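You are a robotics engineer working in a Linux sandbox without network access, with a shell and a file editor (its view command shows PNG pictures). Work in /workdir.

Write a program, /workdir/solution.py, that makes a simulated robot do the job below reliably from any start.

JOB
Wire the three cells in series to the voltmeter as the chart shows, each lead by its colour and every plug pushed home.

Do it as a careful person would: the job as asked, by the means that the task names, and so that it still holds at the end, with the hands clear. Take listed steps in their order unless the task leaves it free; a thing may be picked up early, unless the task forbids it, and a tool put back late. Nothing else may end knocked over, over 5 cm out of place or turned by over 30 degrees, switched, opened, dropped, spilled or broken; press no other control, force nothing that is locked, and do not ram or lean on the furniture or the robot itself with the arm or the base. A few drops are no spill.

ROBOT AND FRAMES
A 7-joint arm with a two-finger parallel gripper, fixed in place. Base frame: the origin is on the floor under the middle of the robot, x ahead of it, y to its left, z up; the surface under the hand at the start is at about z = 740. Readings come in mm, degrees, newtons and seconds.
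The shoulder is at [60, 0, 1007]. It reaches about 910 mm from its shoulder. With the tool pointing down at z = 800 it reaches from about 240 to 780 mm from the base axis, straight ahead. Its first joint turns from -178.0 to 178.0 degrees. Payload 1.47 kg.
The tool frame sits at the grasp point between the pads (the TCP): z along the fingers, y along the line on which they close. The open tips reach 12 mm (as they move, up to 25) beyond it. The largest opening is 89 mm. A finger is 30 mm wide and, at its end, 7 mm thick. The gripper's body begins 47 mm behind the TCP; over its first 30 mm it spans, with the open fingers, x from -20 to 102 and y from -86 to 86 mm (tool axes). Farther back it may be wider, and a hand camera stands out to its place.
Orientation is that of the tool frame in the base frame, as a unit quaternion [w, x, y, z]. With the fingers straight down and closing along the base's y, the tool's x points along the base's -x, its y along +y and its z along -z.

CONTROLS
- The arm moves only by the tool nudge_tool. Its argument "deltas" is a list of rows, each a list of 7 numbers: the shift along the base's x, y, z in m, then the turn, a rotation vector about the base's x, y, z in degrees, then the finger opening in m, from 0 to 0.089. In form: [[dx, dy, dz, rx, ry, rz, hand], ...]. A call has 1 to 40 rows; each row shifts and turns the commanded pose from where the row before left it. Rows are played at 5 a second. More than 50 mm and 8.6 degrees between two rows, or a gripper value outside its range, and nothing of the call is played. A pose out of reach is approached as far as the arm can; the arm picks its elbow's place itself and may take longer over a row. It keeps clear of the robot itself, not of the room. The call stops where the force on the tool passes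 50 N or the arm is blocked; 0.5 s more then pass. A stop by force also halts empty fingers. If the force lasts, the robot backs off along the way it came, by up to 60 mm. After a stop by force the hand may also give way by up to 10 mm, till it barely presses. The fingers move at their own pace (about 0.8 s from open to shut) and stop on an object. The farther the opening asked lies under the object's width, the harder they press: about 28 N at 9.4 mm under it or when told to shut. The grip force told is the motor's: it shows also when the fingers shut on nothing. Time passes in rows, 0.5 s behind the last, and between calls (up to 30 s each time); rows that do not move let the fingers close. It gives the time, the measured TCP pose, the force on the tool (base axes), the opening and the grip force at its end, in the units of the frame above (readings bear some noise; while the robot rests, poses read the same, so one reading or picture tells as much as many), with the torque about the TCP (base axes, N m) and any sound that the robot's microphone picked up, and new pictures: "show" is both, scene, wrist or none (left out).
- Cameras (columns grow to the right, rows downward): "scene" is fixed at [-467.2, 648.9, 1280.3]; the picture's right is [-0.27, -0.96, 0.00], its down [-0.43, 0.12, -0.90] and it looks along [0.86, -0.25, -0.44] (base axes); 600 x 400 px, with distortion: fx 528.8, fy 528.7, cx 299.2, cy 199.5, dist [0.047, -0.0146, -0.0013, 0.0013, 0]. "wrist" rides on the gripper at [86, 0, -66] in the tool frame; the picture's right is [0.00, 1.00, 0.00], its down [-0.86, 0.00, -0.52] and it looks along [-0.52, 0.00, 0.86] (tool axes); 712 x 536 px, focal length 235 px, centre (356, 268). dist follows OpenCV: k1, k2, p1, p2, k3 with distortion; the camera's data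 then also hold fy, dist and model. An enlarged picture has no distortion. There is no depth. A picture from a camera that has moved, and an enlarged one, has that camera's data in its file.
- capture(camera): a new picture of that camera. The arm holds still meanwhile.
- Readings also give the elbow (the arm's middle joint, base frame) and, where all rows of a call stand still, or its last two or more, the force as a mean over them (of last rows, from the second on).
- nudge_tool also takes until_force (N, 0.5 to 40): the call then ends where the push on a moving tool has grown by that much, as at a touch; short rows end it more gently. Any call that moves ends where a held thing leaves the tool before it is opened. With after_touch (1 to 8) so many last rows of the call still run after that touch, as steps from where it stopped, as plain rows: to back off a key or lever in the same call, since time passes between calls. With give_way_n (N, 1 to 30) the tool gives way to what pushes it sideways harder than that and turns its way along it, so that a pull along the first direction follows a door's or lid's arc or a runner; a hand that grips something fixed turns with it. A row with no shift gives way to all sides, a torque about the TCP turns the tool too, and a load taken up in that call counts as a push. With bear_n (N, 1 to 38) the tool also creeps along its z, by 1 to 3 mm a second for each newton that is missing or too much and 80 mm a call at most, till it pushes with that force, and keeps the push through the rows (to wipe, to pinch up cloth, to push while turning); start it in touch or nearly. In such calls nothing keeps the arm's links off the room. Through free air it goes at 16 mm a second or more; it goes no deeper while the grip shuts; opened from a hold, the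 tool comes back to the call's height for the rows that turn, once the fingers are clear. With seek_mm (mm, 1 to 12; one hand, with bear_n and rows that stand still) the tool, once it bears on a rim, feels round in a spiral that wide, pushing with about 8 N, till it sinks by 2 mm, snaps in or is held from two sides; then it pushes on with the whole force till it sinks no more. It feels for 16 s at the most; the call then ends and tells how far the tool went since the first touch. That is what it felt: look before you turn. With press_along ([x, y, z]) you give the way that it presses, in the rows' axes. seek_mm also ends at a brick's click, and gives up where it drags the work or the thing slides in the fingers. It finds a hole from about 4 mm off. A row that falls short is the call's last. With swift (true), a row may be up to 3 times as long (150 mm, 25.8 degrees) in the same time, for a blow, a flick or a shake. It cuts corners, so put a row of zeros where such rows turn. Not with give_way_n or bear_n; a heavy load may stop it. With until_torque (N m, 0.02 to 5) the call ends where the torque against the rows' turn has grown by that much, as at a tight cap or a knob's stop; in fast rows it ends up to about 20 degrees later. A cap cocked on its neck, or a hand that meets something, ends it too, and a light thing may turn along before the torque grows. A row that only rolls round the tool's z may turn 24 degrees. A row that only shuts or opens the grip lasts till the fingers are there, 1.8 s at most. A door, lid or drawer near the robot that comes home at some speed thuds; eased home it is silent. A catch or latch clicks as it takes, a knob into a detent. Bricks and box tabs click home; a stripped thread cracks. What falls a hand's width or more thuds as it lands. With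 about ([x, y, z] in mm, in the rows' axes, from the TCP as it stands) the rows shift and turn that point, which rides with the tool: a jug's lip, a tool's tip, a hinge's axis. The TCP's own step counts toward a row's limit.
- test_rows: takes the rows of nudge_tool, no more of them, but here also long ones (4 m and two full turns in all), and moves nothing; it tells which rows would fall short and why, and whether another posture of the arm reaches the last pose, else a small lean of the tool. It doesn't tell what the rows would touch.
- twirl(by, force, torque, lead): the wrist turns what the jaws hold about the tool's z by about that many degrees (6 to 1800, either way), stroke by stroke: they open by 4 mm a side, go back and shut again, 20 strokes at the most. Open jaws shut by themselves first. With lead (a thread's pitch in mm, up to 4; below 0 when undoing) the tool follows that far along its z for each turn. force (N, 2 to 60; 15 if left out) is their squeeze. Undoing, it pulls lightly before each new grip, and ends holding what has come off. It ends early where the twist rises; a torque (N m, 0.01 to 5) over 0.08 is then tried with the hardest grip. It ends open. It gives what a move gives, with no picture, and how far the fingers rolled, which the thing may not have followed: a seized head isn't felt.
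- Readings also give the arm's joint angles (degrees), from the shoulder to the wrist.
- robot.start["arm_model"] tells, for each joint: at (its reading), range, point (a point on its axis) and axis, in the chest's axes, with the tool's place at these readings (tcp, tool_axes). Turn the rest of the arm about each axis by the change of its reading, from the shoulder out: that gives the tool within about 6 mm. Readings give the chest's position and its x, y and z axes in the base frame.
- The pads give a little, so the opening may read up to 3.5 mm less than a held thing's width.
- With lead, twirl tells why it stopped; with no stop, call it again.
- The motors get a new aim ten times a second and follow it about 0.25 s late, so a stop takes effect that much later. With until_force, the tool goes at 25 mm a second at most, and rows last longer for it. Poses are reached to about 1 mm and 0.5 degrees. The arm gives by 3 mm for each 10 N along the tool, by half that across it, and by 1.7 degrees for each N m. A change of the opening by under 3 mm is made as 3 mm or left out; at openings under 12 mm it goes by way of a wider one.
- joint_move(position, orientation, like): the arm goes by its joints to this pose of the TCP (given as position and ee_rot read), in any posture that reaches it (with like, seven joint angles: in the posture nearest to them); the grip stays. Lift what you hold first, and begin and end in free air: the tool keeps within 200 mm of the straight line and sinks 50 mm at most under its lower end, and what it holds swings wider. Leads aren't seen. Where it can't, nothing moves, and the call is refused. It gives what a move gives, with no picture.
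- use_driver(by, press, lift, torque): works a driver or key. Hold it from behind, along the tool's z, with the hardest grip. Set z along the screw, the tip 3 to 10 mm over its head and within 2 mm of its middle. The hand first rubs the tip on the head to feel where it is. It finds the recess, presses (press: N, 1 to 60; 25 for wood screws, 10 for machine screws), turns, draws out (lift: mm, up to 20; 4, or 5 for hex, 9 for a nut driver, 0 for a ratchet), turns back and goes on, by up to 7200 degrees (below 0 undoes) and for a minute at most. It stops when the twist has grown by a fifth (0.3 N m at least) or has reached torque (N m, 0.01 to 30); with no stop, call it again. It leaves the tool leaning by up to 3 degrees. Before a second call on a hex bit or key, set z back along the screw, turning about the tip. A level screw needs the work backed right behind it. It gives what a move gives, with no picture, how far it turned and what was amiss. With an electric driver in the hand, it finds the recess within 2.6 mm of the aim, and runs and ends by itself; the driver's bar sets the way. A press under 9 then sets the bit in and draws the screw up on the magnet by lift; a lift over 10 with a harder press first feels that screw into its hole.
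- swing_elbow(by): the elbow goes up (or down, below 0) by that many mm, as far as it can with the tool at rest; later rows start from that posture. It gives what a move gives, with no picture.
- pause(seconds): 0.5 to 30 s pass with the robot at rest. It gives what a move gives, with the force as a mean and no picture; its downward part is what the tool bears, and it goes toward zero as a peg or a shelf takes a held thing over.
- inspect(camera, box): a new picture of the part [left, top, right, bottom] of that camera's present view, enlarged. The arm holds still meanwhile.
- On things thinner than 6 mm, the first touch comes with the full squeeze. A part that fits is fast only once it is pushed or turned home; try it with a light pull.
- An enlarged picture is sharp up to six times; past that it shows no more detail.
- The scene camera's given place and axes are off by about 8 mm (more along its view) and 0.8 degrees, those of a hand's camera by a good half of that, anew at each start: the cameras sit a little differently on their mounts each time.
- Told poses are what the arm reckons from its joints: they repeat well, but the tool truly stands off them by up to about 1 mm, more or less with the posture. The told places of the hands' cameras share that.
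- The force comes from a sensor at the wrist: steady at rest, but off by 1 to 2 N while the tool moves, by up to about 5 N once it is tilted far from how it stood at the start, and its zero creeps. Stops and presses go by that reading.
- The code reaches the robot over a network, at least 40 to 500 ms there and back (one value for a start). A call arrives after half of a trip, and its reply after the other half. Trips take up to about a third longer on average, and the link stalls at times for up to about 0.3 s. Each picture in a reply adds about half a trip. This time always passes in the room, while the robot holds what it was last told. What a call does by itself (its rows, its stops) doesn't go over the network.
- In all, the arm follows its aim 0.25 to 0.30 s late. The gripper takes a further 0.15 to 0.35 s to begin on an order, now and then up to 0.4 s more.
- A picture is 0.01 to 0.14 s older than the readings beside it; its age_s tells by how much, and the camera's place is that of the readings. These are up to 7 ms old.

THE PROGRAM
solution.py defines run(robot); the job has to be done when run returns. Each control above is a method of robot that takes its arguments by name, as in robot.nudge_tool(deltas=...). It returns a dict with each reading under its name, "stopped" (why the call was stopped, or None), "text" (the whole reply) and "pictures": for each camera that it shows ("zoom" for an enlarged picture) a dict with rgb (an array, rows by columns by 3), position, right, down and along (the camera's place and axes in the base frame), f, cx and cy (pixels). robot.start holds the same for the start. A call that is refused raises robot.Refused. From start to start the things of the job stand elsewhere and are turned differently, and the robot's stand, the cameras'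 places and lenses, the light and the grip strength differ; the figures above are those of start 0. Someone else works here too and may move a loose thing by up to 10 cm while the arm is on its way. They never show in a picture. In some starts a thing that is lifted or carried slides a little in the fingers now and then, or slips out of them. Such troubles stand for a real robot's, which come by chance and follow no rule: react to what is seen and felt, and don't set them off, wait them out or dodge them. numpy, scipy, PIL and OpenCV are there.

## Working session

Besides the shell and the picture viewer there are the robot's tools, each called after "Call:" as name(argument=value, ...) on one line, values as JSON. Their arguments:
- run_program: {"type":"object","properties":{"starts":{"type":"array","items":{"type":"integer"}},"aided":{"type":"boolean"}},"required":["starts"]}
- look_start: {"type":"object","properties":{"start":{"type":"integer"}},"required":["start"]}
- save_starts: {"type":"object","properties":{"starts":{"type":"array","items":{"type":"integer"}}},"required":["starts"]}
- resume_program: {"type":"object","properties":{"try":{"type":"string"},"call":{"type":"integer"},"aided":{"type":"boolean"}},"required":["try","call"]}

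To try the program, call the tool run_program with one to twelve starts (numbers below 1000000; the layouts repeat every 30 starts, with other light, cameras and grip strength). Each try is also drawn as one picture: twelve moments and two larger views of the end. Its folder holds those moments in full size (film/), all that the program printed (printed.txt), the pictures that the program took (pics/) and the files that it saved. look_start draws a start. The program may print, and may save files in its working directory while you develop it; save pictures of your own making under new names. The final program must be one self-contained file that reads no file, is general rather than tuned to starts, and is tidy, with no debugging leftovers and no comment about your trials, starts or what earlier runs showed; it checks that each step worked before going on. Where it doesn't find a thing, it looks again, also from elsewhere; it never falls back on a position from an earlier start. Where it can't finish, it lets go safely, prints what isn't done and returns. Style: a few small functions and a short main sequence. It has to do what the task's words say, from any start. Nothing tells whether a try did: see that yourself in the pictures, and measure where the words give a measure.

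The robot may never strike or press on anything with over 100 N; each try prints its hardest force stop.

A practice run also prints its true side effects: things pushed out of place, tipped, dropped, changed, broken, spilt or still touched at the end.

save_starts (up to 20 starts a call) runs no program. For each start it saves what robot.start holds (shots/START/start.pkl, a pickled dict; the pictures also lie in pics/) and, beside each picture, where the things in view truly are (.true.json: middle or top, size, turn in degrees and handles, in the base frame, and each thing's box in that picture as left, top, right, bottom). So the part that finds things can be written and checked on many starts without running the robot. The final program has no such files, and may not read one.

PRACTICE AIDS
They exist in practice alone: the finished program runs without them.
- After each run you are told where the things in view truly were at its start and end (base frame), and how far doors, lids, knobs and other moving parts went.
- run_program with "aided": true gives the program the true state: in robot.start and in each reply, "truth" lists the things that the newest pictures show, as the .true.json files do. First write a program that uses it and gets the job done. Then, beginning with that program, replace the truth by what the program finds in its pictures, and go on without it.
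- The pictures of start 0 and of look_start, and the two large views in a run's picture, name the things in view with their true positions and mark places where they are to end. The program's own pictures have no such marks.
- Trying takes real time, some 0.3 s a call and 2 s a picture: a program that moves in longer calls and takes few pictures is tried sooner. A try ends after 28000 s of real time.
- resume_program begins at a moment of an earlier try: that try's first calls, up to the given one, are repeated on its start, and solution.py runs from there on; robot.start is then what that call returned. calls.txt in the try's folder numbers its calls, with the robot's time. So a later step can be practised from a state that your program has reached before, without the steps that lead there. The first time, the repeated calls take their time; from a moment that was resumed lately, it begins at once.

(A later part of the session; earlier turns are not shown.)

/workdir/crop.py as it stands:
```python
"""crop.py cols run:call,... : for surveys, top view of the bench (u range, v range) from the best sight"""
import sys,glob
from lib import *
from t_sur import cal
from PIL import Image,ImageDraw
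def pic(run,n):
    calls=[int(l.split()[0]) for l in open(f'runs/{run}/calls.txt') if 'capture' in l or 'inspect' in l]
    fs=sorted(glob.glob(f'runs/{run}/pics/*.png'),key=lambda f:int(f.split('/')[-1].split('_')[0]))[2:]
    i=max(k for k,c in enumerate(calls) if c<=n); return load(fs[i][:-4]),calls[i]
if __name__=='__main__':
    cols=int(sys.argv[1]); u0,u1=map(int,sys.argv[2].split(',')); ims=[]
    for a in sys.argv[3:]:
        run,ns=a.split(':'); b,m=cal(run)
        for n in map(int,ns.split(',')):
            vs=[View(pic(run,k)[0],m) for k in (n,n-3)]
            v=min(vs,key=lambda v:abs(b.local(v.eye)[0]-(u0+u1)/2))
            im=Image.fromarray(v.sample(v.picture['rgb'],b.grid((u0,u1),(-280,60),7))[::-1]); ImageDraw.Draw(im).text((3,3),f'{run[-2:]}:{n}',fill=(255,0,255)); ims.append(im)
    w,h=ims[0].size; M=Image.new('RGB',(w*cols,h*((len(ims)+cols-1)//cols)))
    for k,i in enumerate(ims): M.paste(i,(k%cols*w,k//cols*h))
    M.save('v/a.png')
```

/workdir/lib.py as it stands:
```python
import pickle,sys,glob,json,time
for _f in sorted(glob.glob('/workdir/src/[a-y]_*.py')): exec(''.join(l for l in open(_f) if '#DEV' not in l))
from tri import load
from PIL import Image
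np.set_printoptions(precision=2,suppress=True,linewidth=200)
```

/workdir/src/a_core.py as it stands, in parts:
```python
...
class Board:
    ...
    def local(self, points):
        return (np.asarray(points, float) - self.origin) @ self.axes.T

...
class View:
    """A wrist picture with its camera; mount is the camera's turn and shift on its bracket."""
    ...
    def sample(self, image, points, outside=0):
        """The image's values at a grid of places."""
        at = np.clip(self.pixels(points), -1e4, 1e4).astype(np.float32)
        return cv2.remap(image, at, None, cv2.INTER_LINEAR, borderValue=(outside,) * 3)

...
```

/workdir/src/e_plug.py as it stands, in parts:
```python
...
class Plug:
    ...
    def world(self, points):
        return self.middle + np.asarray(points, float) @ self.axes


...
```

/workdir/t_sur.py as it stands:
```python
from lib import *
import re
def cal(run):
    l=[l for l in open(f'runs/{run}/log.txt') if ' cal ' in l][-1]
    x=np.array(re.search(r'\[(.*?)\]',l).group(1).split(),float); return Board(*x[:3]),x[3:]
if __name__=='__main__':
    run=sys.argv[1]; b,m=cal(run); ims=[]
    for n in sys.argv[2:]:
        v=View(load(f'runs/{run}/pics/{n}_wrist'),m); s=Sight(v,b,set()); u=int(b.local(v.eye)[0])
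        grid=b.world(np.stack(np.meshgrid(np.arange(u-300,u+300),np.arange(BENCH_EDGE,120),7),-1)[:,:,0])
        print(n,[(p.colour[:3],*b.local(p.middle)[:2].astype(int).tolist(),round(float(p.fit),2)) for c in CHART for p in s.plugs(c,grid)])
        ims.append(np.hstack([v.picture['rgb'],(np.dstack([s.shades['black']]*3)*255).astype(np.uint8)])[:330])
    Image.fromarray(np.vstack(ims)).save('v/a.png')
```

Call:
run_program(starts=[311,312,313,314,315,316,317,318,320,321,335,349], aided=false)

```text
start 311: the program ran to its end; ended at 901 s after 377 calls; force stops 0; side effects: none; picture: runs/040_start311/film.png
truly, at the start (base frame, mm): yellow test lead middle [621.0, 158.0, 743.0]; yellow banana plug middle [640.0, 257.0, 747.0], turned -48.0 degrees; yellow banana plug middle [721.0, 168.0, 747.0], turned -48.0 degrees; blue test lead middle [267.0, 442.0, 743.0]; blue banana plug middle [305.0, 535.0, 747.0], turned -59.0 degrees; blue banana plug middle [368.0, 433.0, 747.0], turned -59.0 degrees; red test lead middle [389.0, 414.0, 743.0]; red banana plug middle [411.0, 512.0, 747.0], turned -49.0 degrees; red banana plug middle [489.0, 421.0, 747.0], turned -49.0 degrees; black test lead middle [454.0, 292.0, 742.0]; black banana plug middle [352.0, 633.0, 747.0], turned -51.0 degrees; black banana plug middle [765.0, 119.0, 747.0], turned -51.0 degrees
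truly, at the end (base frame, mm): yellow test lead middle [393.0, 448.0, 762.0]; yellow banana plug middle [415.0, 533.0, 786.0], turned -45.0 degrees; yellow banana plug middle [476.0, 472.0, 786.0], turned -45.0 degrees; blue test lead middle [490.0, 348.0, 765.0]; blue banana plug middle [514.0, 434.0, 786.0], turned -45.0 degrees; blue banana plug middle [575.0, 373.0, 786.0], turned -45.0 degrees; red test lead middle [594.0, 246.0, 763.0]; red banana plug middle [613.0, 335.0, 786.0], turned -45.0 degrees; red banana plug middle [685.0, 263.0, 786.0], turned -45.0 degrees; black test lead middle [435.0, 278.0, 751.0]; black banana plug middle [377.0, 571.0, 786.0], turned -45.0 degrees; black banana plug middle [723.0, 225.0, 786.0], turned -45.0 degrees
All eight plugs are home.

start 312: the program ran to its end; ended at 676 s after 257 calls; force stops 0; side effects: none; picture: runs/040_start312/film.png
truly, at the start (base frame, mm): yellow test lead middle [476.0, 115.0, 743.0]; yellow banana plug middle [510.0, 210.0, 747.0], turned -56.0 degrees; yellow banana plug middle [576.0, 110.0, 747.0], turned -56.0 degrees; blue test lead middle [232.0, 461.0, 743.0]; blue banana plug middle [293.0, 541.0, 747.0], turned -74.0 degrees; blue banana plug middle [326.0, 425.0, 747.0], turned -74.0 degrees; red test lead middle [498.0, 213.0, 743.0]; red banana plug middle [515.0, 312.0, 747.0], turned -46.0 degrees; red banana plug middle [598.0, 226.0, 747.0], turned -46.0 degrees; black test lead middle [311.0, 257.0, 742.0]; black banana plug middle [216.0, 600.0, 747.0], turned -52.0 degrees; black banana plug middle [619.0, 77.0, 747.0], turned -52.0 degrees; wiring chart middle [662.0, 555.0, 873.0], turned -45.0 degrees
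truly, at the end (base frame, mm): yellow test lead middle [356.0, 414.0, 763.0]; yellow banana plug middle [380.0, 497.0, 786.0], turned -45.0 degrees; yellow banana plug middle [441.0, 437.0, 786.0], turned -45.0 degrees; blue test lead middle [455.0, 312.0, 766.0]; blue banana plug middle [479.0, 398.0, 786.0], turned -45.0 degrees; blue banana plug middle [540.0, 338.0, 786.0], turned -45.0 degrees; red test lead middle [558.0, 210.0, 765.0]; red banana plug middle [578.0, 299.0, 786.0], turned -45.0 degrees; red banana plug middle [650.0, 228.0, 786.0], turned -45.0 degrees; black test lead middle [363.0, 241.0, 748.0]; black banana plug middle [342.0, 535.0, 786.0], turned -45.0 degrees; black banana plug middle [688.0, 190.0, 786.0], turned -45.0 degrees
All eight plugs are home.

start 313: the program ran to its end; ended at 946 s after 313 calls; force stops 0; side effects: none; picture: runs/040_start313/film.png
truly, at the start (base frame, mm): yellow test lead middle [458.0, 121.0, 743.0]; yellow banana plug middle [481.0, 215.0, 747.0], turned -54.0 degrees; yellow banana plug middle [564.0, 126.0, 747.0], turned -54.0 degrees; blue test lead middle [191.0, 447.0, 743.0]; blue banana plug middle [199.0, 547.0, 747.0], turned -41.0 degrees; blue banana plug middle [290.0, 469.0, 747.0], turned -41.0 degrees; red test lead middle [332.0, 263.0, 743.0]; red banana plug middle [299.0, 361.0, 747.0], turned -14.0 degrees; red banana plug middle [401.0, 322.0, 747.0], turned -8.0 degrees; black test lead middle [268.0, 254.0, 742.0]; black banana plug middle [158.0, 604.0, 747.0], turned -47.0 degrees; black banana plug middle [597.0, 113.0, 747.0], turned -54.0 degrees
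truly, at the end (base frame, mm): yellow test lead middle [287.0, 412.0, 762.0]; yellow banana plug middle [309.0, 498.0, 786.0], turned -46.0 degrees; yellow banana plug middle [370.0, 437.0, 786.0], turned -45.0 degrees; blue test lead middle [384.0, 315.0, 762.0]; blue banana plug middle [408.0, 398.0, 786.0], turned -45.0 degrees; blue banana plug middle [469.0, 338.0, 786.0], turned -45.0 degrees; red test lead middle [489.0, 208.0, 765.0]; red banana plug middle [507.0, 299.0, 786.0], turned -45.0 degrees; red banana plug middle [579.0, 228.0, 786.0], turned -45.0 degrees; black test lead middle [302.0, 245.0, 750.0]; black banana plug middle [271.0, 536.0, 786.0], turned -45.0 degrees; black banana plug middle [617.0, 190.0, 786.0], turned -45.0 degrees
All eight plugs are home.

start 314: the program ran to its end; ended at 773 s after 290 calls; force stops 0; side effects: none; picture: runs/040_start314/film.png
truly, at the start (base frame, mm): yellow test lead middle [472.0, 275.0, 744.0]; yellow banana plug middle [453.0, 374.0, 747.0], turned -26.0 degrees; yellow banana plug middle [561.0, 321.0, 747.0], turned -26.0 degrees; blue test lead middle [237.0, 457.0, 743.0]; blue banana plug middle [261.0, 555.0, 747.0], turned -50.0 degrees; blue banana plug middle [338.0, 463.0, 747.0], turned -50.0 degrees; red test lead middle [429.0, 360.0, 743.0]; red banana plug middle [442.0, 460.0, 747.0], turned -44.0 degrees; red banana plug middle [528.0, 376.0, 747.0], turned -44.0 degrees; black test lead middle [421.0, 369.0, 744.0]; black banana plug middle [339.0, 714.0, 747.0], turned -48.0 degrees; black banana plug middle [782.0, 225.0, 747.0], turned -48.0 degrees
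truly, at the end (base frame, mm): yellow test lead middle [355.0, 485.0, 763.0]; yellow banana plug middle [380.0, 568.0, 786.0], turned -45.0 degrees; yellow banana plug middle [441.0, 507.0, 786.0], turned -45.0 degrees; blue test lead middle [456.0, 383.0, 763.0]; blue banana plug middle [479.0, 469.0, 786.0], turned -45.0 degrees; blue banana plug middle [540.0, 408.0, 786.0], turned -45.0 degrees; red test lead middle [558.0, 282.0, 763.0]; red banana plug middle [578.0, 370.0, 786.0], turned -45.0 degrees; red banana plug middle [650.0, 299.0, 786.0], turned -45.0 degrees; black test lead middle [344.0, 318.0, 746.0]; black banana plug middle [342.0, 606.0, 786.0], turned -45.0 degrees; black banana plug middle [688.0, 261.0, 786.0], turned -45.0 degrees
All eight plugs are home.

start 315: the program ran to its end; ended at 706 s after 260 calls; force stops 0; side effects: none; picture: runs/040_start315/film.png
truly, at the start (base frame, mm): yellow test lead middle [532.0, 130.0, 743.0]; yellow banana plug middle [606.0, 199.0, 747.0], turned -84.0 degrees; yellow banana plug middle [619.0, 79.0, 747.0], turned -84.0 degrees; blue test lead middle [282.0, 325.0, 746.0]; blue banana plug middle [327.0, 417.0, 747.0], turned -61.0 degrees; blue banana plug middle [379.0, 310.0, 747.0], turned -61.0 degrees; red test lead middle [504.0, 282.0, 743.0]; red banana plug middle [481.0, 380.0, 747.0], turned -23.0 degrees; red banana plug middle [592.0, 332.0, 747.0], turned -23.0 degrees; black test lead middle [413.0, 188.0, 742.0]; black banana plug middle [281.0, 519.0, 747.0], turned -46.0 degrees; black banana plug middle [737.0, 43.0, 747.0], turned -46.0 degrees
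truly, at the end (base frame, mm): yellow test lead middle [429.0, 412.0, 762.0]; yellow banana plug middle [451.0, 497.0, 786.0], turned -45.0 degrees; yellow banana plug middle [512.0, 437.0, 786.0], turned -45.0 degrees; blue test lead middle [525.0, 315.0, 764.0]; blue banana plug middle [550.0, 398.0, 786.0], turned -45.0 degrees; blue banana plug middle [611.0, 338.0, 786.0], turned -45.0 degrees; red test lead middle [629.0, 211.0, 764.0]; red banana plug middle [649.0, 299.0, 786.0], turned -45.0 degrees; red banana plug middle [720.0, 228.0, 786.0], turned -45.0 degrees; black test lead middle [441.0, 222.0, 747.0]; black banana plug middle [413.0, 536.0, 786.0], turned -45.0 degrees; black banana plug middle [758.0, 190.0, 786.0], turned -45.0 degrees
All eight plugs are home.

start 316: the program ran to its end; ended at 708 s after 262 calls; force stops 0; side effects: none; picture: runs/040_start316/film.png
truly, at the start (base frame, mm): yellow test lead middle [481.0, 191.0, 746.0]; yellow banana plug middle [540.0, 275.0, 747.0], turned -70.0 degrees; yellow banana plug middle [574.0, 163.0, 747.0], turned -68.0 degrees; blue test lead middle [269.0, 452.0, 744.0]; blue banana plug middle [234.0, 545.0, 747.0], turned -17.0 degrees; blue banana plug middle [350.0, 514.0, 747.0], turned -17.0 degrees; red test lead middle [391.0, 322.0, 745.0]; red banana plug middle [353.0, 415.0, 747.0], turned -15.0 degrees; red banana plug middle [469.0, 384.0, 747.0], turned -14.0 degrees; black test lead middle [382.0, 343.0, 742.0]; black banana plug middle [290.0, 687.0, 747.0], turned -53.0 degrees; black banana plug middle [686.0, 159.0, 747.0], turned -53.0 degrees
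truly, at the end (base frame, mm): yellow test lead middle [356.0, 484.0, 763.0]; yellow banana plug middle [380.0, 568.0, 786.0], turned -45.0 degrees; yellow banana plug middle [441.0, 507.0, 786.0], turned -45.0 degrees; blue test lead middle [455.0, 384.0, 764.0]; blue banana plug middle [479.0, 469.0, 786.0], turned -45.0 degrees; blue banana plug middle [540.0, 408.0, 786.0], turned -45.0 degrees; red test lead middle [559.0, 279.0, 766.0]; red banana plug middle [578.0, 370.0, 786.0], turned -45.0 degrees; red banana plug middle [649.0, 299.0, 786.0], turned -45.0 degrees; black test lead middle [388.0, 325.0, 751.0]; black banana plug middle [342.0, 606.0, 786.0], turned -45.0 degrees; black banana plug middle [688.0, 261.0, 786.0], turned -45.0 degrees
All eight plugs are home.

start 317: the program ran to its end; ended at 807 s after 270 calls; force stops 0; side effects: none; picture: runs/040_start317/film.png
truly, at the start (base frame, mm): yellow test lead middle [380.0, 239.0, 743.0]; yellow banana plug middle [360.0, 340.0, 747.0], turned -23.0 degrees; yellow banana plug middle [466.0, 285.0, 747.0], turned -21.0 degrees; blue test lead middle [183.0, 399.0, 746.0]; blue banana plug middle [204.0, 498.0, 747.0], turned -48.0 degrees; blue banana plug middle [283.0, 408.0, 747.0], turned -47.0 degrees; red test lead middle [310.0, 405.0, 743.0]; red banana plug middle [277.0, 500.0, 747.0], turned -18.0 degrees; red banana plug middle [392.0, 463.0, 747.0], turned -18.0 degrees; black test lead middle [291.0, 291.0, 742.0]; black banana plug middle [166.0, 628.0, 747.0], turned -46.0 degrees; black banana plug middle [619.0, 148.0, 747.0], turned -47.0 degrees
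truly, at the end (base frame, mm): yellow test lead middle [287.0, 483.0, 762.0]; yellow banana plug middle [309.0, 568.0, 786.0], turned -45.0 degrees; yellow banana plug middle [370.0, 507.0, 786.0], turned -45.0 degrees; blue test lead middle [383.0, 384.0, 765.0]; blue banana plug middle [408.0, 469.0, 786.0], turned -45.0 degrees; blue banana plug middle [469.0, 408.0, 786.0], turned -45.0 degrees; red test lead middle [487.0, 283.0, 763.0]; red banana plug middle [507.0, 370.0, 786.0], turned -45.0 degrees; red banana plug middle [578.0, 298.0, 786.0], turned -45.0 degrees; black test lead middle [308.0, 303.0, 750.0]; black banana plug middle [271.0, 606.0, 786.0], turned -45.0 degrees; black banana plug middle [617.0, 260.0, 786.0], turned -45.0 degrees; wiring chart middle [635.0, 581.0, 873.0], turned -49.0 degrees
All eight plugs are home.

start 318: the program ran to its end; ended at 675 s after 256 calls; force stops 0; side effects: none; picture: runs/040_start318/film.png
truly, at the start (base frame, mm): yellow test lead middle [399.0, 234.0, 745.0]; yellow banana plug middle [410.0, 336.0, 747.0], turned -41.0 degrees; yellow banana plug middle [496.0, 254.0, 747.0], turned -41.0 degrees; blue test lead middle [279.0, 428.0, 744.0]; blue banana plug middle [274.0, 511.0, 747.0], turned -48.0 degrees; blue banana plug middle [396.0, 456.0, 747.0], turned -52.0 degrees; red test lead middle [327.0, 380.0, 743.0]; red banana plug middle [310.0, 481.0, 747.0], turned -23.0 degrees; red banana plug middle [416.0, 425.0, 747.0], turned -27.0 degrees; black test lead middle [236.0, 343.0, 742.0]; black banana plug middle [44.0, 643.0, 747.0], turned -35.0 degrees; black banana plug middle [583.0, 262.0, 747.0], turned -35.0 degrees
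truly, at the end (base frame, mm): yellow test lead middle [250.0, 520.0, 762.0]; yellow banana plug middle [274.0, 604.0, 786.0], turned -45.0 degrees; yellow banana plug middle [335.0, 543.0, 786.0], turned -45.0 degrees; blue test lead middle [347.0, 420.0, 765.0]; blue banana plug middle [373.0, 504.0, 786.0], turned -45.0 degrees; blue banana plug middle [434.0, 444.0, 786.0], turned -45.0 degrees; red test lead middle [453.0, 317.0, 763.0]; red banana plug middle [472.0, 405.0, 786.0], turned -45.0 degrees; red banana plug middle [543.0, 334.0, 786.0], turned -45.0 degrees; black test lead middle [260.0, 346.0, 749.0]; black banana plug middle [582.0, 296.0, 786.0], turned -45.0 degrees
All eight plugs are home.

start 320: the program ran to its end; ended at 842 s after 276 calls; force stops 0; side effects: none; picture: runs/040_start320/film.png
truly, at the start (base frame, mm): yellow test lead middle [461.0, 204.0, 744.0]; yellow banana plug middle [482.0, 302.0, 747.0], turned -49.0 degrees; yellow banana plug middle [561.0, 212.0, 747.0], turned -49.0 degrees; blue test lead middle [269.0, 509.0, 743.0]; blue banana plug middle [281.0, 609.0, 747.0], turned -43.0 degrees; blue banana plug middle [368.0, 527.0, 747.0], turned -43.0 degrees; red test lead middle [358.0, 377.0, 743.0]; red banana plug middle [368.0, 477.0, 747.0], turned -43.0 degrees; red banana plug middle [457.0, 396.0, 747.0], turned -43.0 degrees; black test lead middle [392.0, 301.0, 743.0]; black banana plug middle [226.0, 617.0, 747.0], turned -40.0 degrees; black banana plug middle [731.0, 191.0, 747.0], turned -40.0 degrees
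truly, at the end (base frame, mm): yellow test lead middle [321.0, 518.0, 763.0]; yellow banana plug middle [345.0, 603.0, 786.0], turned -45.0 degrees; yellow banana plug middle [406.0, 543.0, 786.0], turned -45.0 degrees; blue test lead middle [419.0, 419.0, 765.0]; blue banana plug middle [444.0, 505.0, 786.0], turned -45.0 degrees; blue banana plug middle [505.0, 444.0, 786.0], turned -45.0 degrees; red test lead middle [523.0, 317.0, 764.0]; red banana plug middle [543.0, 406.0, 786.0], turned -45.0 degrees; red banana plug middle [614.0, 334.0, 786.0], turned -45.0 degrees; black test lead middle [417.0, 374.0, 751.0]; black banana plug middle [307.0, 642.0, 786.0], turned -45.0 degrees; black banana plug middle [652.0, 296.0, 786.0], turned -45.0 degrees; wiring chart middle [680.0, 583.0, 873.0], turned -44.0 degrees
All eight plugs are home.

start 321: the program ran to its end; ended at 665 s after 255 calls; force stops 0; side effects: none; picture: runs/040_start321/film.png
truly, at the start (base frame, mm): yellow test lead middle [490.0, 229.0, 743.0]; yellow banana plug middle [487.0, 329.0, 747.0], turned -34.0 degrees; yellow banana plug middle [586.0, 261.0, 747.0], turned -34.0 degrees; blue test lead middle [303.0, 503.0, 743.0]; blue banana plug middle [321.0, 598.0, 747.0], turned -44.0 degrees; blue banana plug middle [407.0, 514.0, 747.0], turned -44.0 degrees; red test lead middle [334.0, 353.0, 743.0]; red banana plug middle [347.0, 453.0, 747.0], turned -43.0 degrees; red banana plug middle [434.0, 371.0, 747.0], turned -43.0 degrees; black test lead middle [251.0, 397.0, 742.0]; black banana plug middle [190.0, 747.0, 747.0], turned -58.0 degrees; black banana plug middle [539.0, 187.0, 747.0], turned -58.0 degrees
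truly, at the end (base frame, mm): yellow test lead middle [285.0, 554.0, 763.0]; yellow banana plug middle [309.0, 639.0, 786.0], turned -45.0 degrees; yellow banana plug middle [370.0, 578.0, 786.0], turned -45.0 degrees; blue test lead middle [378.0, 460.0, 764.0]; blue banana plug middle [408.0, 540.0, 786.0], turned -45.0 degrees; blue banana plug middle [469.0, 479.0, 786.0], turned -45.0 degrees; red test lead middle [487.0, 350.0, 767.0]; red banana plug middle [507.0, 441.0, 786.0], turned -45.0 degrees; red banana plug middle [579.0, 369.0, 786.0], turned -45.0 degrees; black test lead middle [297.0, 394.0, 750.0]; black banana plug middle [271.0, 677.0, 786.0], turned -46.0 degrees; black banana plug middle [617.0, 331.0, 786.0], turned -45.0 degrees; wiring chart middle [648.0, 673.0, 873.0], turned -45.0 degrees
All eight plugs are home.

start 335: the program ran to its end; ended at 870 s after 312 calls; force stops 0; side effects: none; picture: runs/040_start335/film.png
truly, at the start (base frame, mm): yellow test lead middle [510.0, 271.0, 745.0]; yellow banana plug middle [564.0, 355.0, 747.0], turned -71.0 degrees; yellow banana plug middle [607.0, 243.0, 747.0], turned -69.0 degrees; blue test lead middle [174.0, 541.0, 743.0]; blue banana plug middle [229.0, 625.0, 747.0], turned -68.0 degrees; blue banana plug middle [270.0, 516.0, 747.0], turned -69.0 degrees; red test lead middle [417.0, 378.0, 743.0]; red banana plug middle [432.0, 477.0, 747.0], turned -45.0 degrees; red banana plug middle [517.0, 392.0, 747.0], turned -45.0 degrees; black test lead middle [406.0, 389.0, 744.0]; black banana plug middle [282.0, 739.0, 747.0], turned -32.0 degrees; black banana plug middle [734.0, 278.0, 747.0], turned -39.0 degrees
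truly, at the end (base frame, mm): yellow test lead middle [322.0, 518.0, 763.0]; yellow banana plug middle [345.0, 604.0, 786.0], turned -45.0 degrees; yellow banana plug middle [405.0, 543.0, 786.0], turned -45.0 degrees; blue test lead middle [420.0, 419.0, 764.0]; blue banana plug middle [444.0, 505.0, 786.0], turned -45.0 degrees; blue banana plug middle [505.0, 444.0, 786.0], turned -45.0 degrees; red test lead middle [523.0, 317.0, 763.0]; red banana plug middle [543.0, 405.0, 786.0], turned -45.0 degrees; red banana plug middle [614.0, 334.0, 786.0], turned -45.0 degrees; black test lead middle [376.0, 354.0, 751.0]; black banana plug middle [306.0, 642.0, 786.0], turned -45.0 degrees; black banana plug middle [652.0, 296.0, 786.0], turned -45.0 degrees; wiring chart middle [643.0, 621.0, 873.0], turned -44.0 degrees
All eight plugs are home.

start 349: the program ran to its end; ended at 759 s after 314 calls; force stops 0; side effects: black test lead a on the floor; black test lead b on the floor; picture: runs/040_start349/film.png
truly, at the start (base frame, mm): yellow test lead middle [462.0, 235.0, 743.0]; yellow banana plug middle [489.0, 332.0, 747.0], turned -52.0 degrees; yellow banana plug middle [563.0, 237.0, 747.0], turned -52.0 degrees; blue test lead middle [251.0, 369.0, 744.0]; blue banana plug middle [265.0, 469.0, 747.0], turned -42.0 degrees; blue banana plug middle [349.0, 386.0, 747.0], turned -42.0 degrees; red test lead middle [354.0, 262.0, 743.0]; red banana plug middle [402.0, 344.0, 747.0], turned -71.0 degrees; red banana plug middle [457.0, 237.0, 747.0], turned -70.0 degrees; black test lead middle [380.0, 216.0, 743.0]; black banana plug middle [245.0, 543.0, 747.0], turned -43.0 degrees; black banana plug middle [714.0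, 78.0, 747.0], turned -46.0 degrees
truly, at the end (base frame, mm): yellow test lead middle [356.0, 414.0, 762.0]; yellow banana plug middle [380.0, 497.0, 786.0], turned -45.0 degrees; yellow banana plug middle [441.0, 437.0, 786.0], turned -45.0 degrees; blue test lead middle [458.0, 313.0, 762.0]; blue banana plug middle [479.0, 399.0, 786.0], turned -46.0 degrees; blue banana plug middle [540.0, 338.0, 786.0], turned -45.0 degrees; red test lead middle [558.0, 211.0, 764.0]; red banana plug middle [578.0, 299.0, 786.0], turned -45.0 degrees; red banana plug middle [649.0, 228.0, 786.0], turned -45.0 degrees; wiring chart middle [730.0, 500.0, 873.0], turned -39.0 degrees
Not done: no plug is home in Zn1, COM.
```

View /workdir/runs/040_start349/film.png

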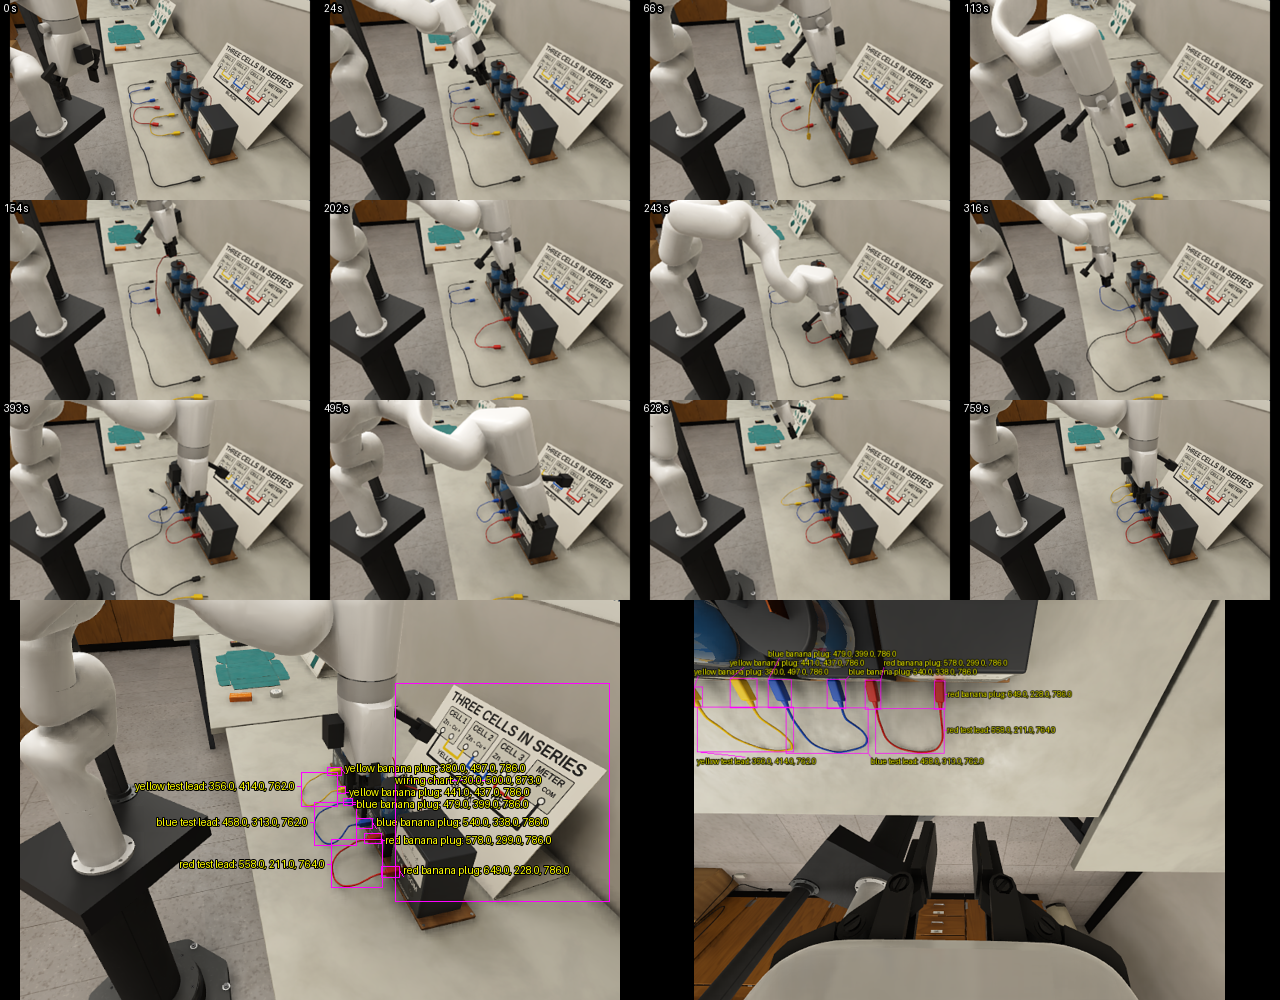

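```bash
cd /workdir; ls runs/040_start349 runs/040_start349/pics | head -150; wc -l runs/040_start349/calls.txt; grep -n -i "thud\|sound\|heard" runs/040_start349/calls.txt | head; sed -n 1,5p runs/040_start349/calls.txt | cut -c1-300; cat tops.py; cat ov.sh; cat lg.sh; ls runs | grep -E "start(19|49|79|109|139|169|199|229|259|289|319|349)$"
```

```text
runs/040_start349:
calls.txt
film
film.png
pics
printed.txt
solution.py

runs/040_start349/pics:
000_scene.json
000_scene.png
000_wrist.json
000_wrist.png
005_wrist.json
005_wrist.png
008_zoom.json
008_zoom.png
012_wrist.json
012_wrist.png
015_wrist.json
015_wrist.png
019_wrist.json
019_wrist.png
022_wrist.json
022_wrist.png
027_wrist.json
027_wrist.png
031_wrist.json
031_wrist.png
036_zoom.json
036_zoom.png
055_wrist.json
055_wrist.png
059_wrist.json
059_wrist.png
064_zoom.json
064_zoom.png
077_zoom.json
077_zoom.png
080_zoom.json
080_zoom.png
090_wrist.json
090_wrist.png
093_wrist.json
093_wrist.png
098_zoom.json
098_zoom.png
106_zoom.json
106_zoom.png
109_zoom.json
109_zoom.png
119_wrist.json
119_wrist.png
122_wrist.json
122_wrist.png
126_zoom.json
126_zoom.png
138_zoom.json
138_zoom.png
141_zoom.json
141_zoom.png
150_wrist.json
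150_wrist.png
154_wrist.json
154_wrist.png
168_wrist.json
168_wrist.png
172_wrist.json
172_wrist.png
176_zoom.json
176_zoom.png
184_zoom.json
184_zoom.png
187_zoom.json
187_zoom.png
196_wrist.json
196_wrist.png
199_wrist.json
199_wrist.png
203_zoom.json
203_zoom.png
215_wrist.json
215_wrist.png
218_wrist.json
218_wrist.png
222_wrist.json
222_wrist.png
225_wrist.json
225_wrist.png
228_wrist.json
228_wrist.png
231_wrist.json
231_wrist.png
234_wrist.json
234_wrist.png
239_zoom.json
239_zoom.png
249_zoom.json
249_zoom.png
252_zoom.json
252_zoom.png
261_wrist.json
261_wrist.png
264_wrist.json
264_wrist.png
267_wrist.json
267_wrist.png
270_wrist.json
270_wrist.png
274_wrist.json
274_wrist.png
277_wrist.json
277_wrist.png
280_wrist.json
280_wrist.png
284_zoom.json
284_zoom.png
291_zoom.json
291_zoom.png
295_zoom.json
295_zoom.png
303_wrist.json
303_wrist.png
306_wrist.json
306_wrist.png
309_wrist.json
309_wrist.png
312_wrist.json
312_wrist.png
316_wrist.json
316_wrist.png
319_wrist.json
319_wrist.png
322_wrist.json
322_wrist.png
325_wrist.json
325_wrist.png
328_wrist.json
328_wrist.png
331_wrist.json
331_wrist.png
334_wrist.json
334_wrist.png
337_wrist.json
337_wrist.png
341_wrist.json
341_wrist.png
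344_wrist.json
344_wrist.png
347_zoom.json
314 runs/040_start349/calls.txt
1 2.6 s joint_move
2 5.4 s nudge_tool
3 6.4 s pause
4 6.4 s capture
5 8.4 s nudge_tool
"""tops.py run refrun u0,u1 cols scale: top views of every survey of a run without log, board taken from refrun"""
from crop import *
run,ref=sys.argv[1:3]; u0,u1=map(int,sys.argv[3].split(',')); cols=int(sys.argv[4]); sc=float(sys.argv[5]); b,_=cal(ref)
calls=[int(l.split()[0]) for l in open(f'runs/{run}/calls.txt') if 'capture' in l and int(l.split()[0])>20]
groups=[]
for c in calls:
    if groups and c-groups[-1][-1]<=4: groups[-1].append(c)
    else: groups.append([c])
ims=[]
for g in groups:
    vs=[View(pic(run,k)[0]) for k in g[:2]]; vs.sort(key=lambda v:b.local(v.eye)[0])
    parts=[v.sample(v.picture['rgb'],b.grid(r,(-290,50),7))[::-1] for v,r in zip((vs[0],vs[-1]),((u0,250),(250,u1)))]
    im=Image.fromarray(np.hstack(parts)); im=im.resize((int(im.width*sc),int(im.height*sc)),Image.LANCZOS); ImageDraw.Draw(im).text((3,im.height-14),f'{g[0]} n{len(g)}',fill=(255,0,255)); ims.append(im)
w,h=ims[0].size; M=Image.new('RGB',(w*cols,h*((len(ims)+cols-1)//cols)))
for k,i in enumerate(ims): M.paste(i,(k%cols*w,k//cols*h))
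M.save('v/a.png'); print(len(ims),M.size)
#!/bin/bash
# overview: tasks with the abnormal events
W=${W:-150} ./lg.sh $1 $2 $3 | grep -E "SURVEY|TASK|HANG|SPREAD|LAY|HEARD|SHORT|force on|again|REFUSED$X" | sed -e '/SURVEY/s/ 0\.[0-9][0-9]//g' -e 's/SURVEY//' -e 's/ cost / c/' -e 's/ grip / g/' -e 's/TASK //' | awk '{$2=""; print}'
#!/bin/bash
# compact log view: lg.sh run_start [from] [to]
awk -v a=${2:-0} -v b=${3:-99999} '$1>=a && $1<=b' runs/$1/log.txt | grep -v "HEARD \['heard: snap'\]" | sed -e 's/the force on the tool changed by as much as was asked; the commanded po[a-z]*/TOUCH/' -e 's/stopped in row/row/' -e 's/  */ /g' -e 's/\[ /[/g' | cut -c1-${W:-210}
015_start19
016_start19
019_start19
027_start49
029_start109
030_start109
030_start139
030_start169
032_start169
033_start199
033_start229
033_start259
035_start229
036_start289
038_start319
040_start349
```

```bash
cd /workdir && python3 tops.py 040_start349 035_start229 -200,760 3 0.5; sed -n 125,200p runs/040_start349/calls.txt | tr '\n' ';' | cut -c1-2500; ls runs/040_start349/film
```

```text
10 (1440, 680)
125 353.9 s capture;126 358.5 s joint_move;127 361.0 s nudge_tool;128 362.8 s nudge_tool;129 365.0 s nudge_tool;130 366.5 s nudge_tool;131 367.9 s nudge_tool;132 371.9 s nudge_tool;133 373.1 s nudge_tool;134 374.7 s nudge_tool;135 384.9 s nudge_tool;136 388.5 s joint_move;137 389.6 s pause;138 389.6 s capture;139 392.6 s joint_move;140 393.7 s pause;141 393.7 s capture;142 400.0 s joint_move;143 402.9 s nudge_tool;144 404.0 s pause;145 404.0 s inspect;146 406.2 s nudge_tool;147 408.4 s nudge_tool;148 410.1 s nudge_tool;149 413.3 s nudge_tool;150 415.9 s nudge_tool;151 417.0 s pause;152 417.0 s inspect;153 420.7 s nudge_tool;154 421.8 s pause;155 421.8 s inspect;156 423.0 s nudge_tool;157 425.4 s nudge_tool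;158 428.0 s nudge_tool;159 429.6 s nudge_tool;160 438.1 s nudge_tool;161 441.9 s joint_move;162 442.9 s pause;163 443.0 s capture;164 446.0 s joint_move;165 447.0 s pause;166 447.1 s capture;167 450.9 s joint_move;168 454.1 s nudge_tool;169 455.1 s pause;170 455.2 s inspect;171 457.4 s nudge_tool;172 459.6 s nudge_tool;173 461.1 s nudge_tool;174 469.9 s nudge_tool;175 472.2 s nudge_tool;176 475.6 s nudge_tool;177 477.1 s nudge_tool;178 487.2 s nudge_tool;179 488.2 s joint_move;180 489.3 s pause;181 489.3 s capture;182 492.3 s joint_move;183 493.3 s pause;184 493.4 s capture;185 494.9 s joint_move;186 496.0 s pause;187 496.0 s capture;188 498.1 s joint_move;189 499.2 s pause;190 499.2 s capture;191 501.2 s joint_move;192 502.3 s pause;193 502.3 s capture;194 505.7 s joint_move;195 506.8 s pause;196 506.8 s capture;197 515.1 s joint_move;198 516.1 s pause;199 516.2 s capture;200 523.4 s joint_move;
00_0s.png
01_24s.png
02_66s.png
03_113s.png
04_154s.png
05_202s.png
06_243s.png
07_316s.png
08_393s.png
09_495s.png
10_628s.png
11_759s.png
```

View /workdir/v/a.png

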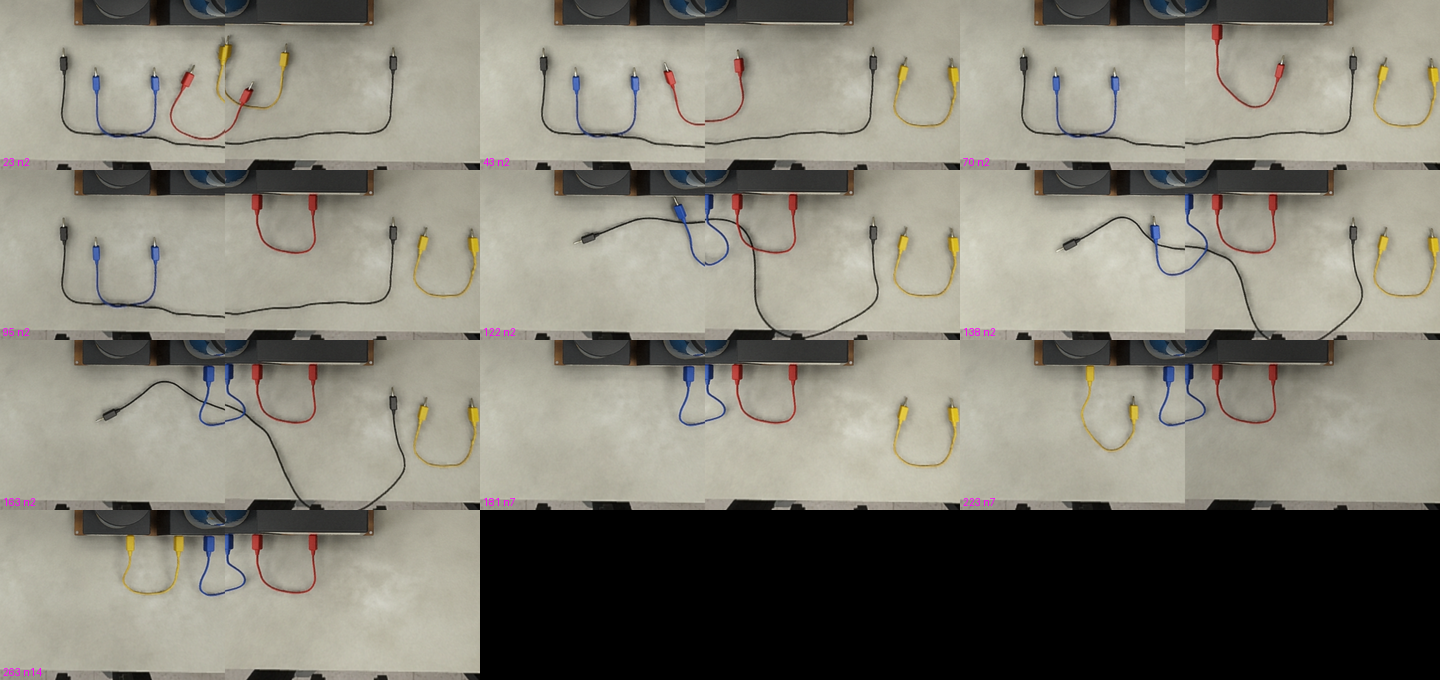

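```bash
cd /workdir && sed -n 92,124p runs/040_start349/calls.txt | tr '\n' ';'; cat crop.py | head -40; python3 - <<'E'
from crop import *
b,_=cal('035_start229')
v=View(pic('040_start349',95)[0]); v2=View(pic('040_start349',98)[0])
v=min((v,v2),key=lambda v:b.local(v.eye)[0])
g=b.world(np.stack(np.meshgrid(np.arange(-100,200,0.4),np.arange(-290,-40,0.4),3),-1)[:,:,0])
im=Image.fromarray(v.sample(v.picture['rgb'],g)[::-1])
f=Image.open('runs/040_start349/film/07_316s.png').convert('RGB'); print(f.size)
f=f.resize((int(f.width*im.height/f.height),im.height))
M=Image.new('RGB',(im.width+f.width,im.height)); M.paste(im,(0,0)); M.paste(f,(im.width,0)); M.save('v/a.png')
E
```

```text
92 253.1 s nudge_tool;93 257.4 s joint_move;94 258.5 s pause;95 258.5 s capture;96 261.0 s joint_move;97 262.0 s pause;98 262.1 s capture;99 266.7 s joint_move;100 269.5 s nudge_tool;101 270.6 s pause;102 270.6 s inspect;103 272.8 s nudge_tool;104 275.0 s nudge_tool;105 276.8 s nudge_tool;106 293.5 s nudge_tool;107 303.5 s nudge_tool;108 316.4 s nudge_tool;109 322.2 s nudge_tool;110 323.3 s pause;111 323.3 s inspect;112 327.1 s nudge_tool;113 328.1 s pause;114 328.1 s inspect;115 329.4 s nudge_tool;116 331.9 s nudge_tool;117 334.4 s nudge_tool;118 336.0 s nudge_tool;119 344.6 s nudge_tool;120 349.3 s joint_move;121 350.3 s pause;122 350.3 s capture;123 352.8 s joint_move;124 353.8 s pause;"""crop.py cols run:call,... : for surveys, top view of the bench (u range, v range) from the best sight"""
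import sys,glob
from lib import *
from t_sur import cal
from PIL import Image,ImageDraw
def pic(run,n):
    calls=[int(l.split()[0]) for l in open(f'runs/{run}/calls.txt') if 'capture' in l or 'inspect' in l]
    fs=sorted(glob.glob(f'runs/{run}/pics/*.png'),key=lambda f:int(f.split('/')[-1].split('_')[0]))[2:]
    i=max(k for k,c in enumerate(calls) if c<=n); return load(fs[i][:-4]),calls[i]
if __name__=='__main__':
    cols=int(sys.argv[1]); u0,u1=map(int,sys.argv[2].split(',')); ims=[]
    for a in sys.argv[3:]:
        run,ns=a.split(':'); b,m=cal(run)
        for n in map(int,ns.split(',')):
            vs=[View(pic(run,k)[0],m) for k in (n,n-3)]
            v=min(vs,key=lambda v:abs(b.local(v.eye)[0]-(u0+u1)/2))
            im=Image.fromarray(v.sample(v.picture['rgb'],b.grid((u0,u1),(-280,60),7))[::-1]); ImageDraw.Draw(im).text((3,3),f'{run[-2:]}:{n}',fill=(255,0,255)); ims.append(im)
    w,h=ims[0].size; M=Image.new('RGB',(w*cols,h*((len(ims)+cols-1)//cols)))
    for k,i in enumerate(ims): M.paste(i,(k%cols*w,k//cols*h))
    M.save('v/a.png')
(640, 400)
```

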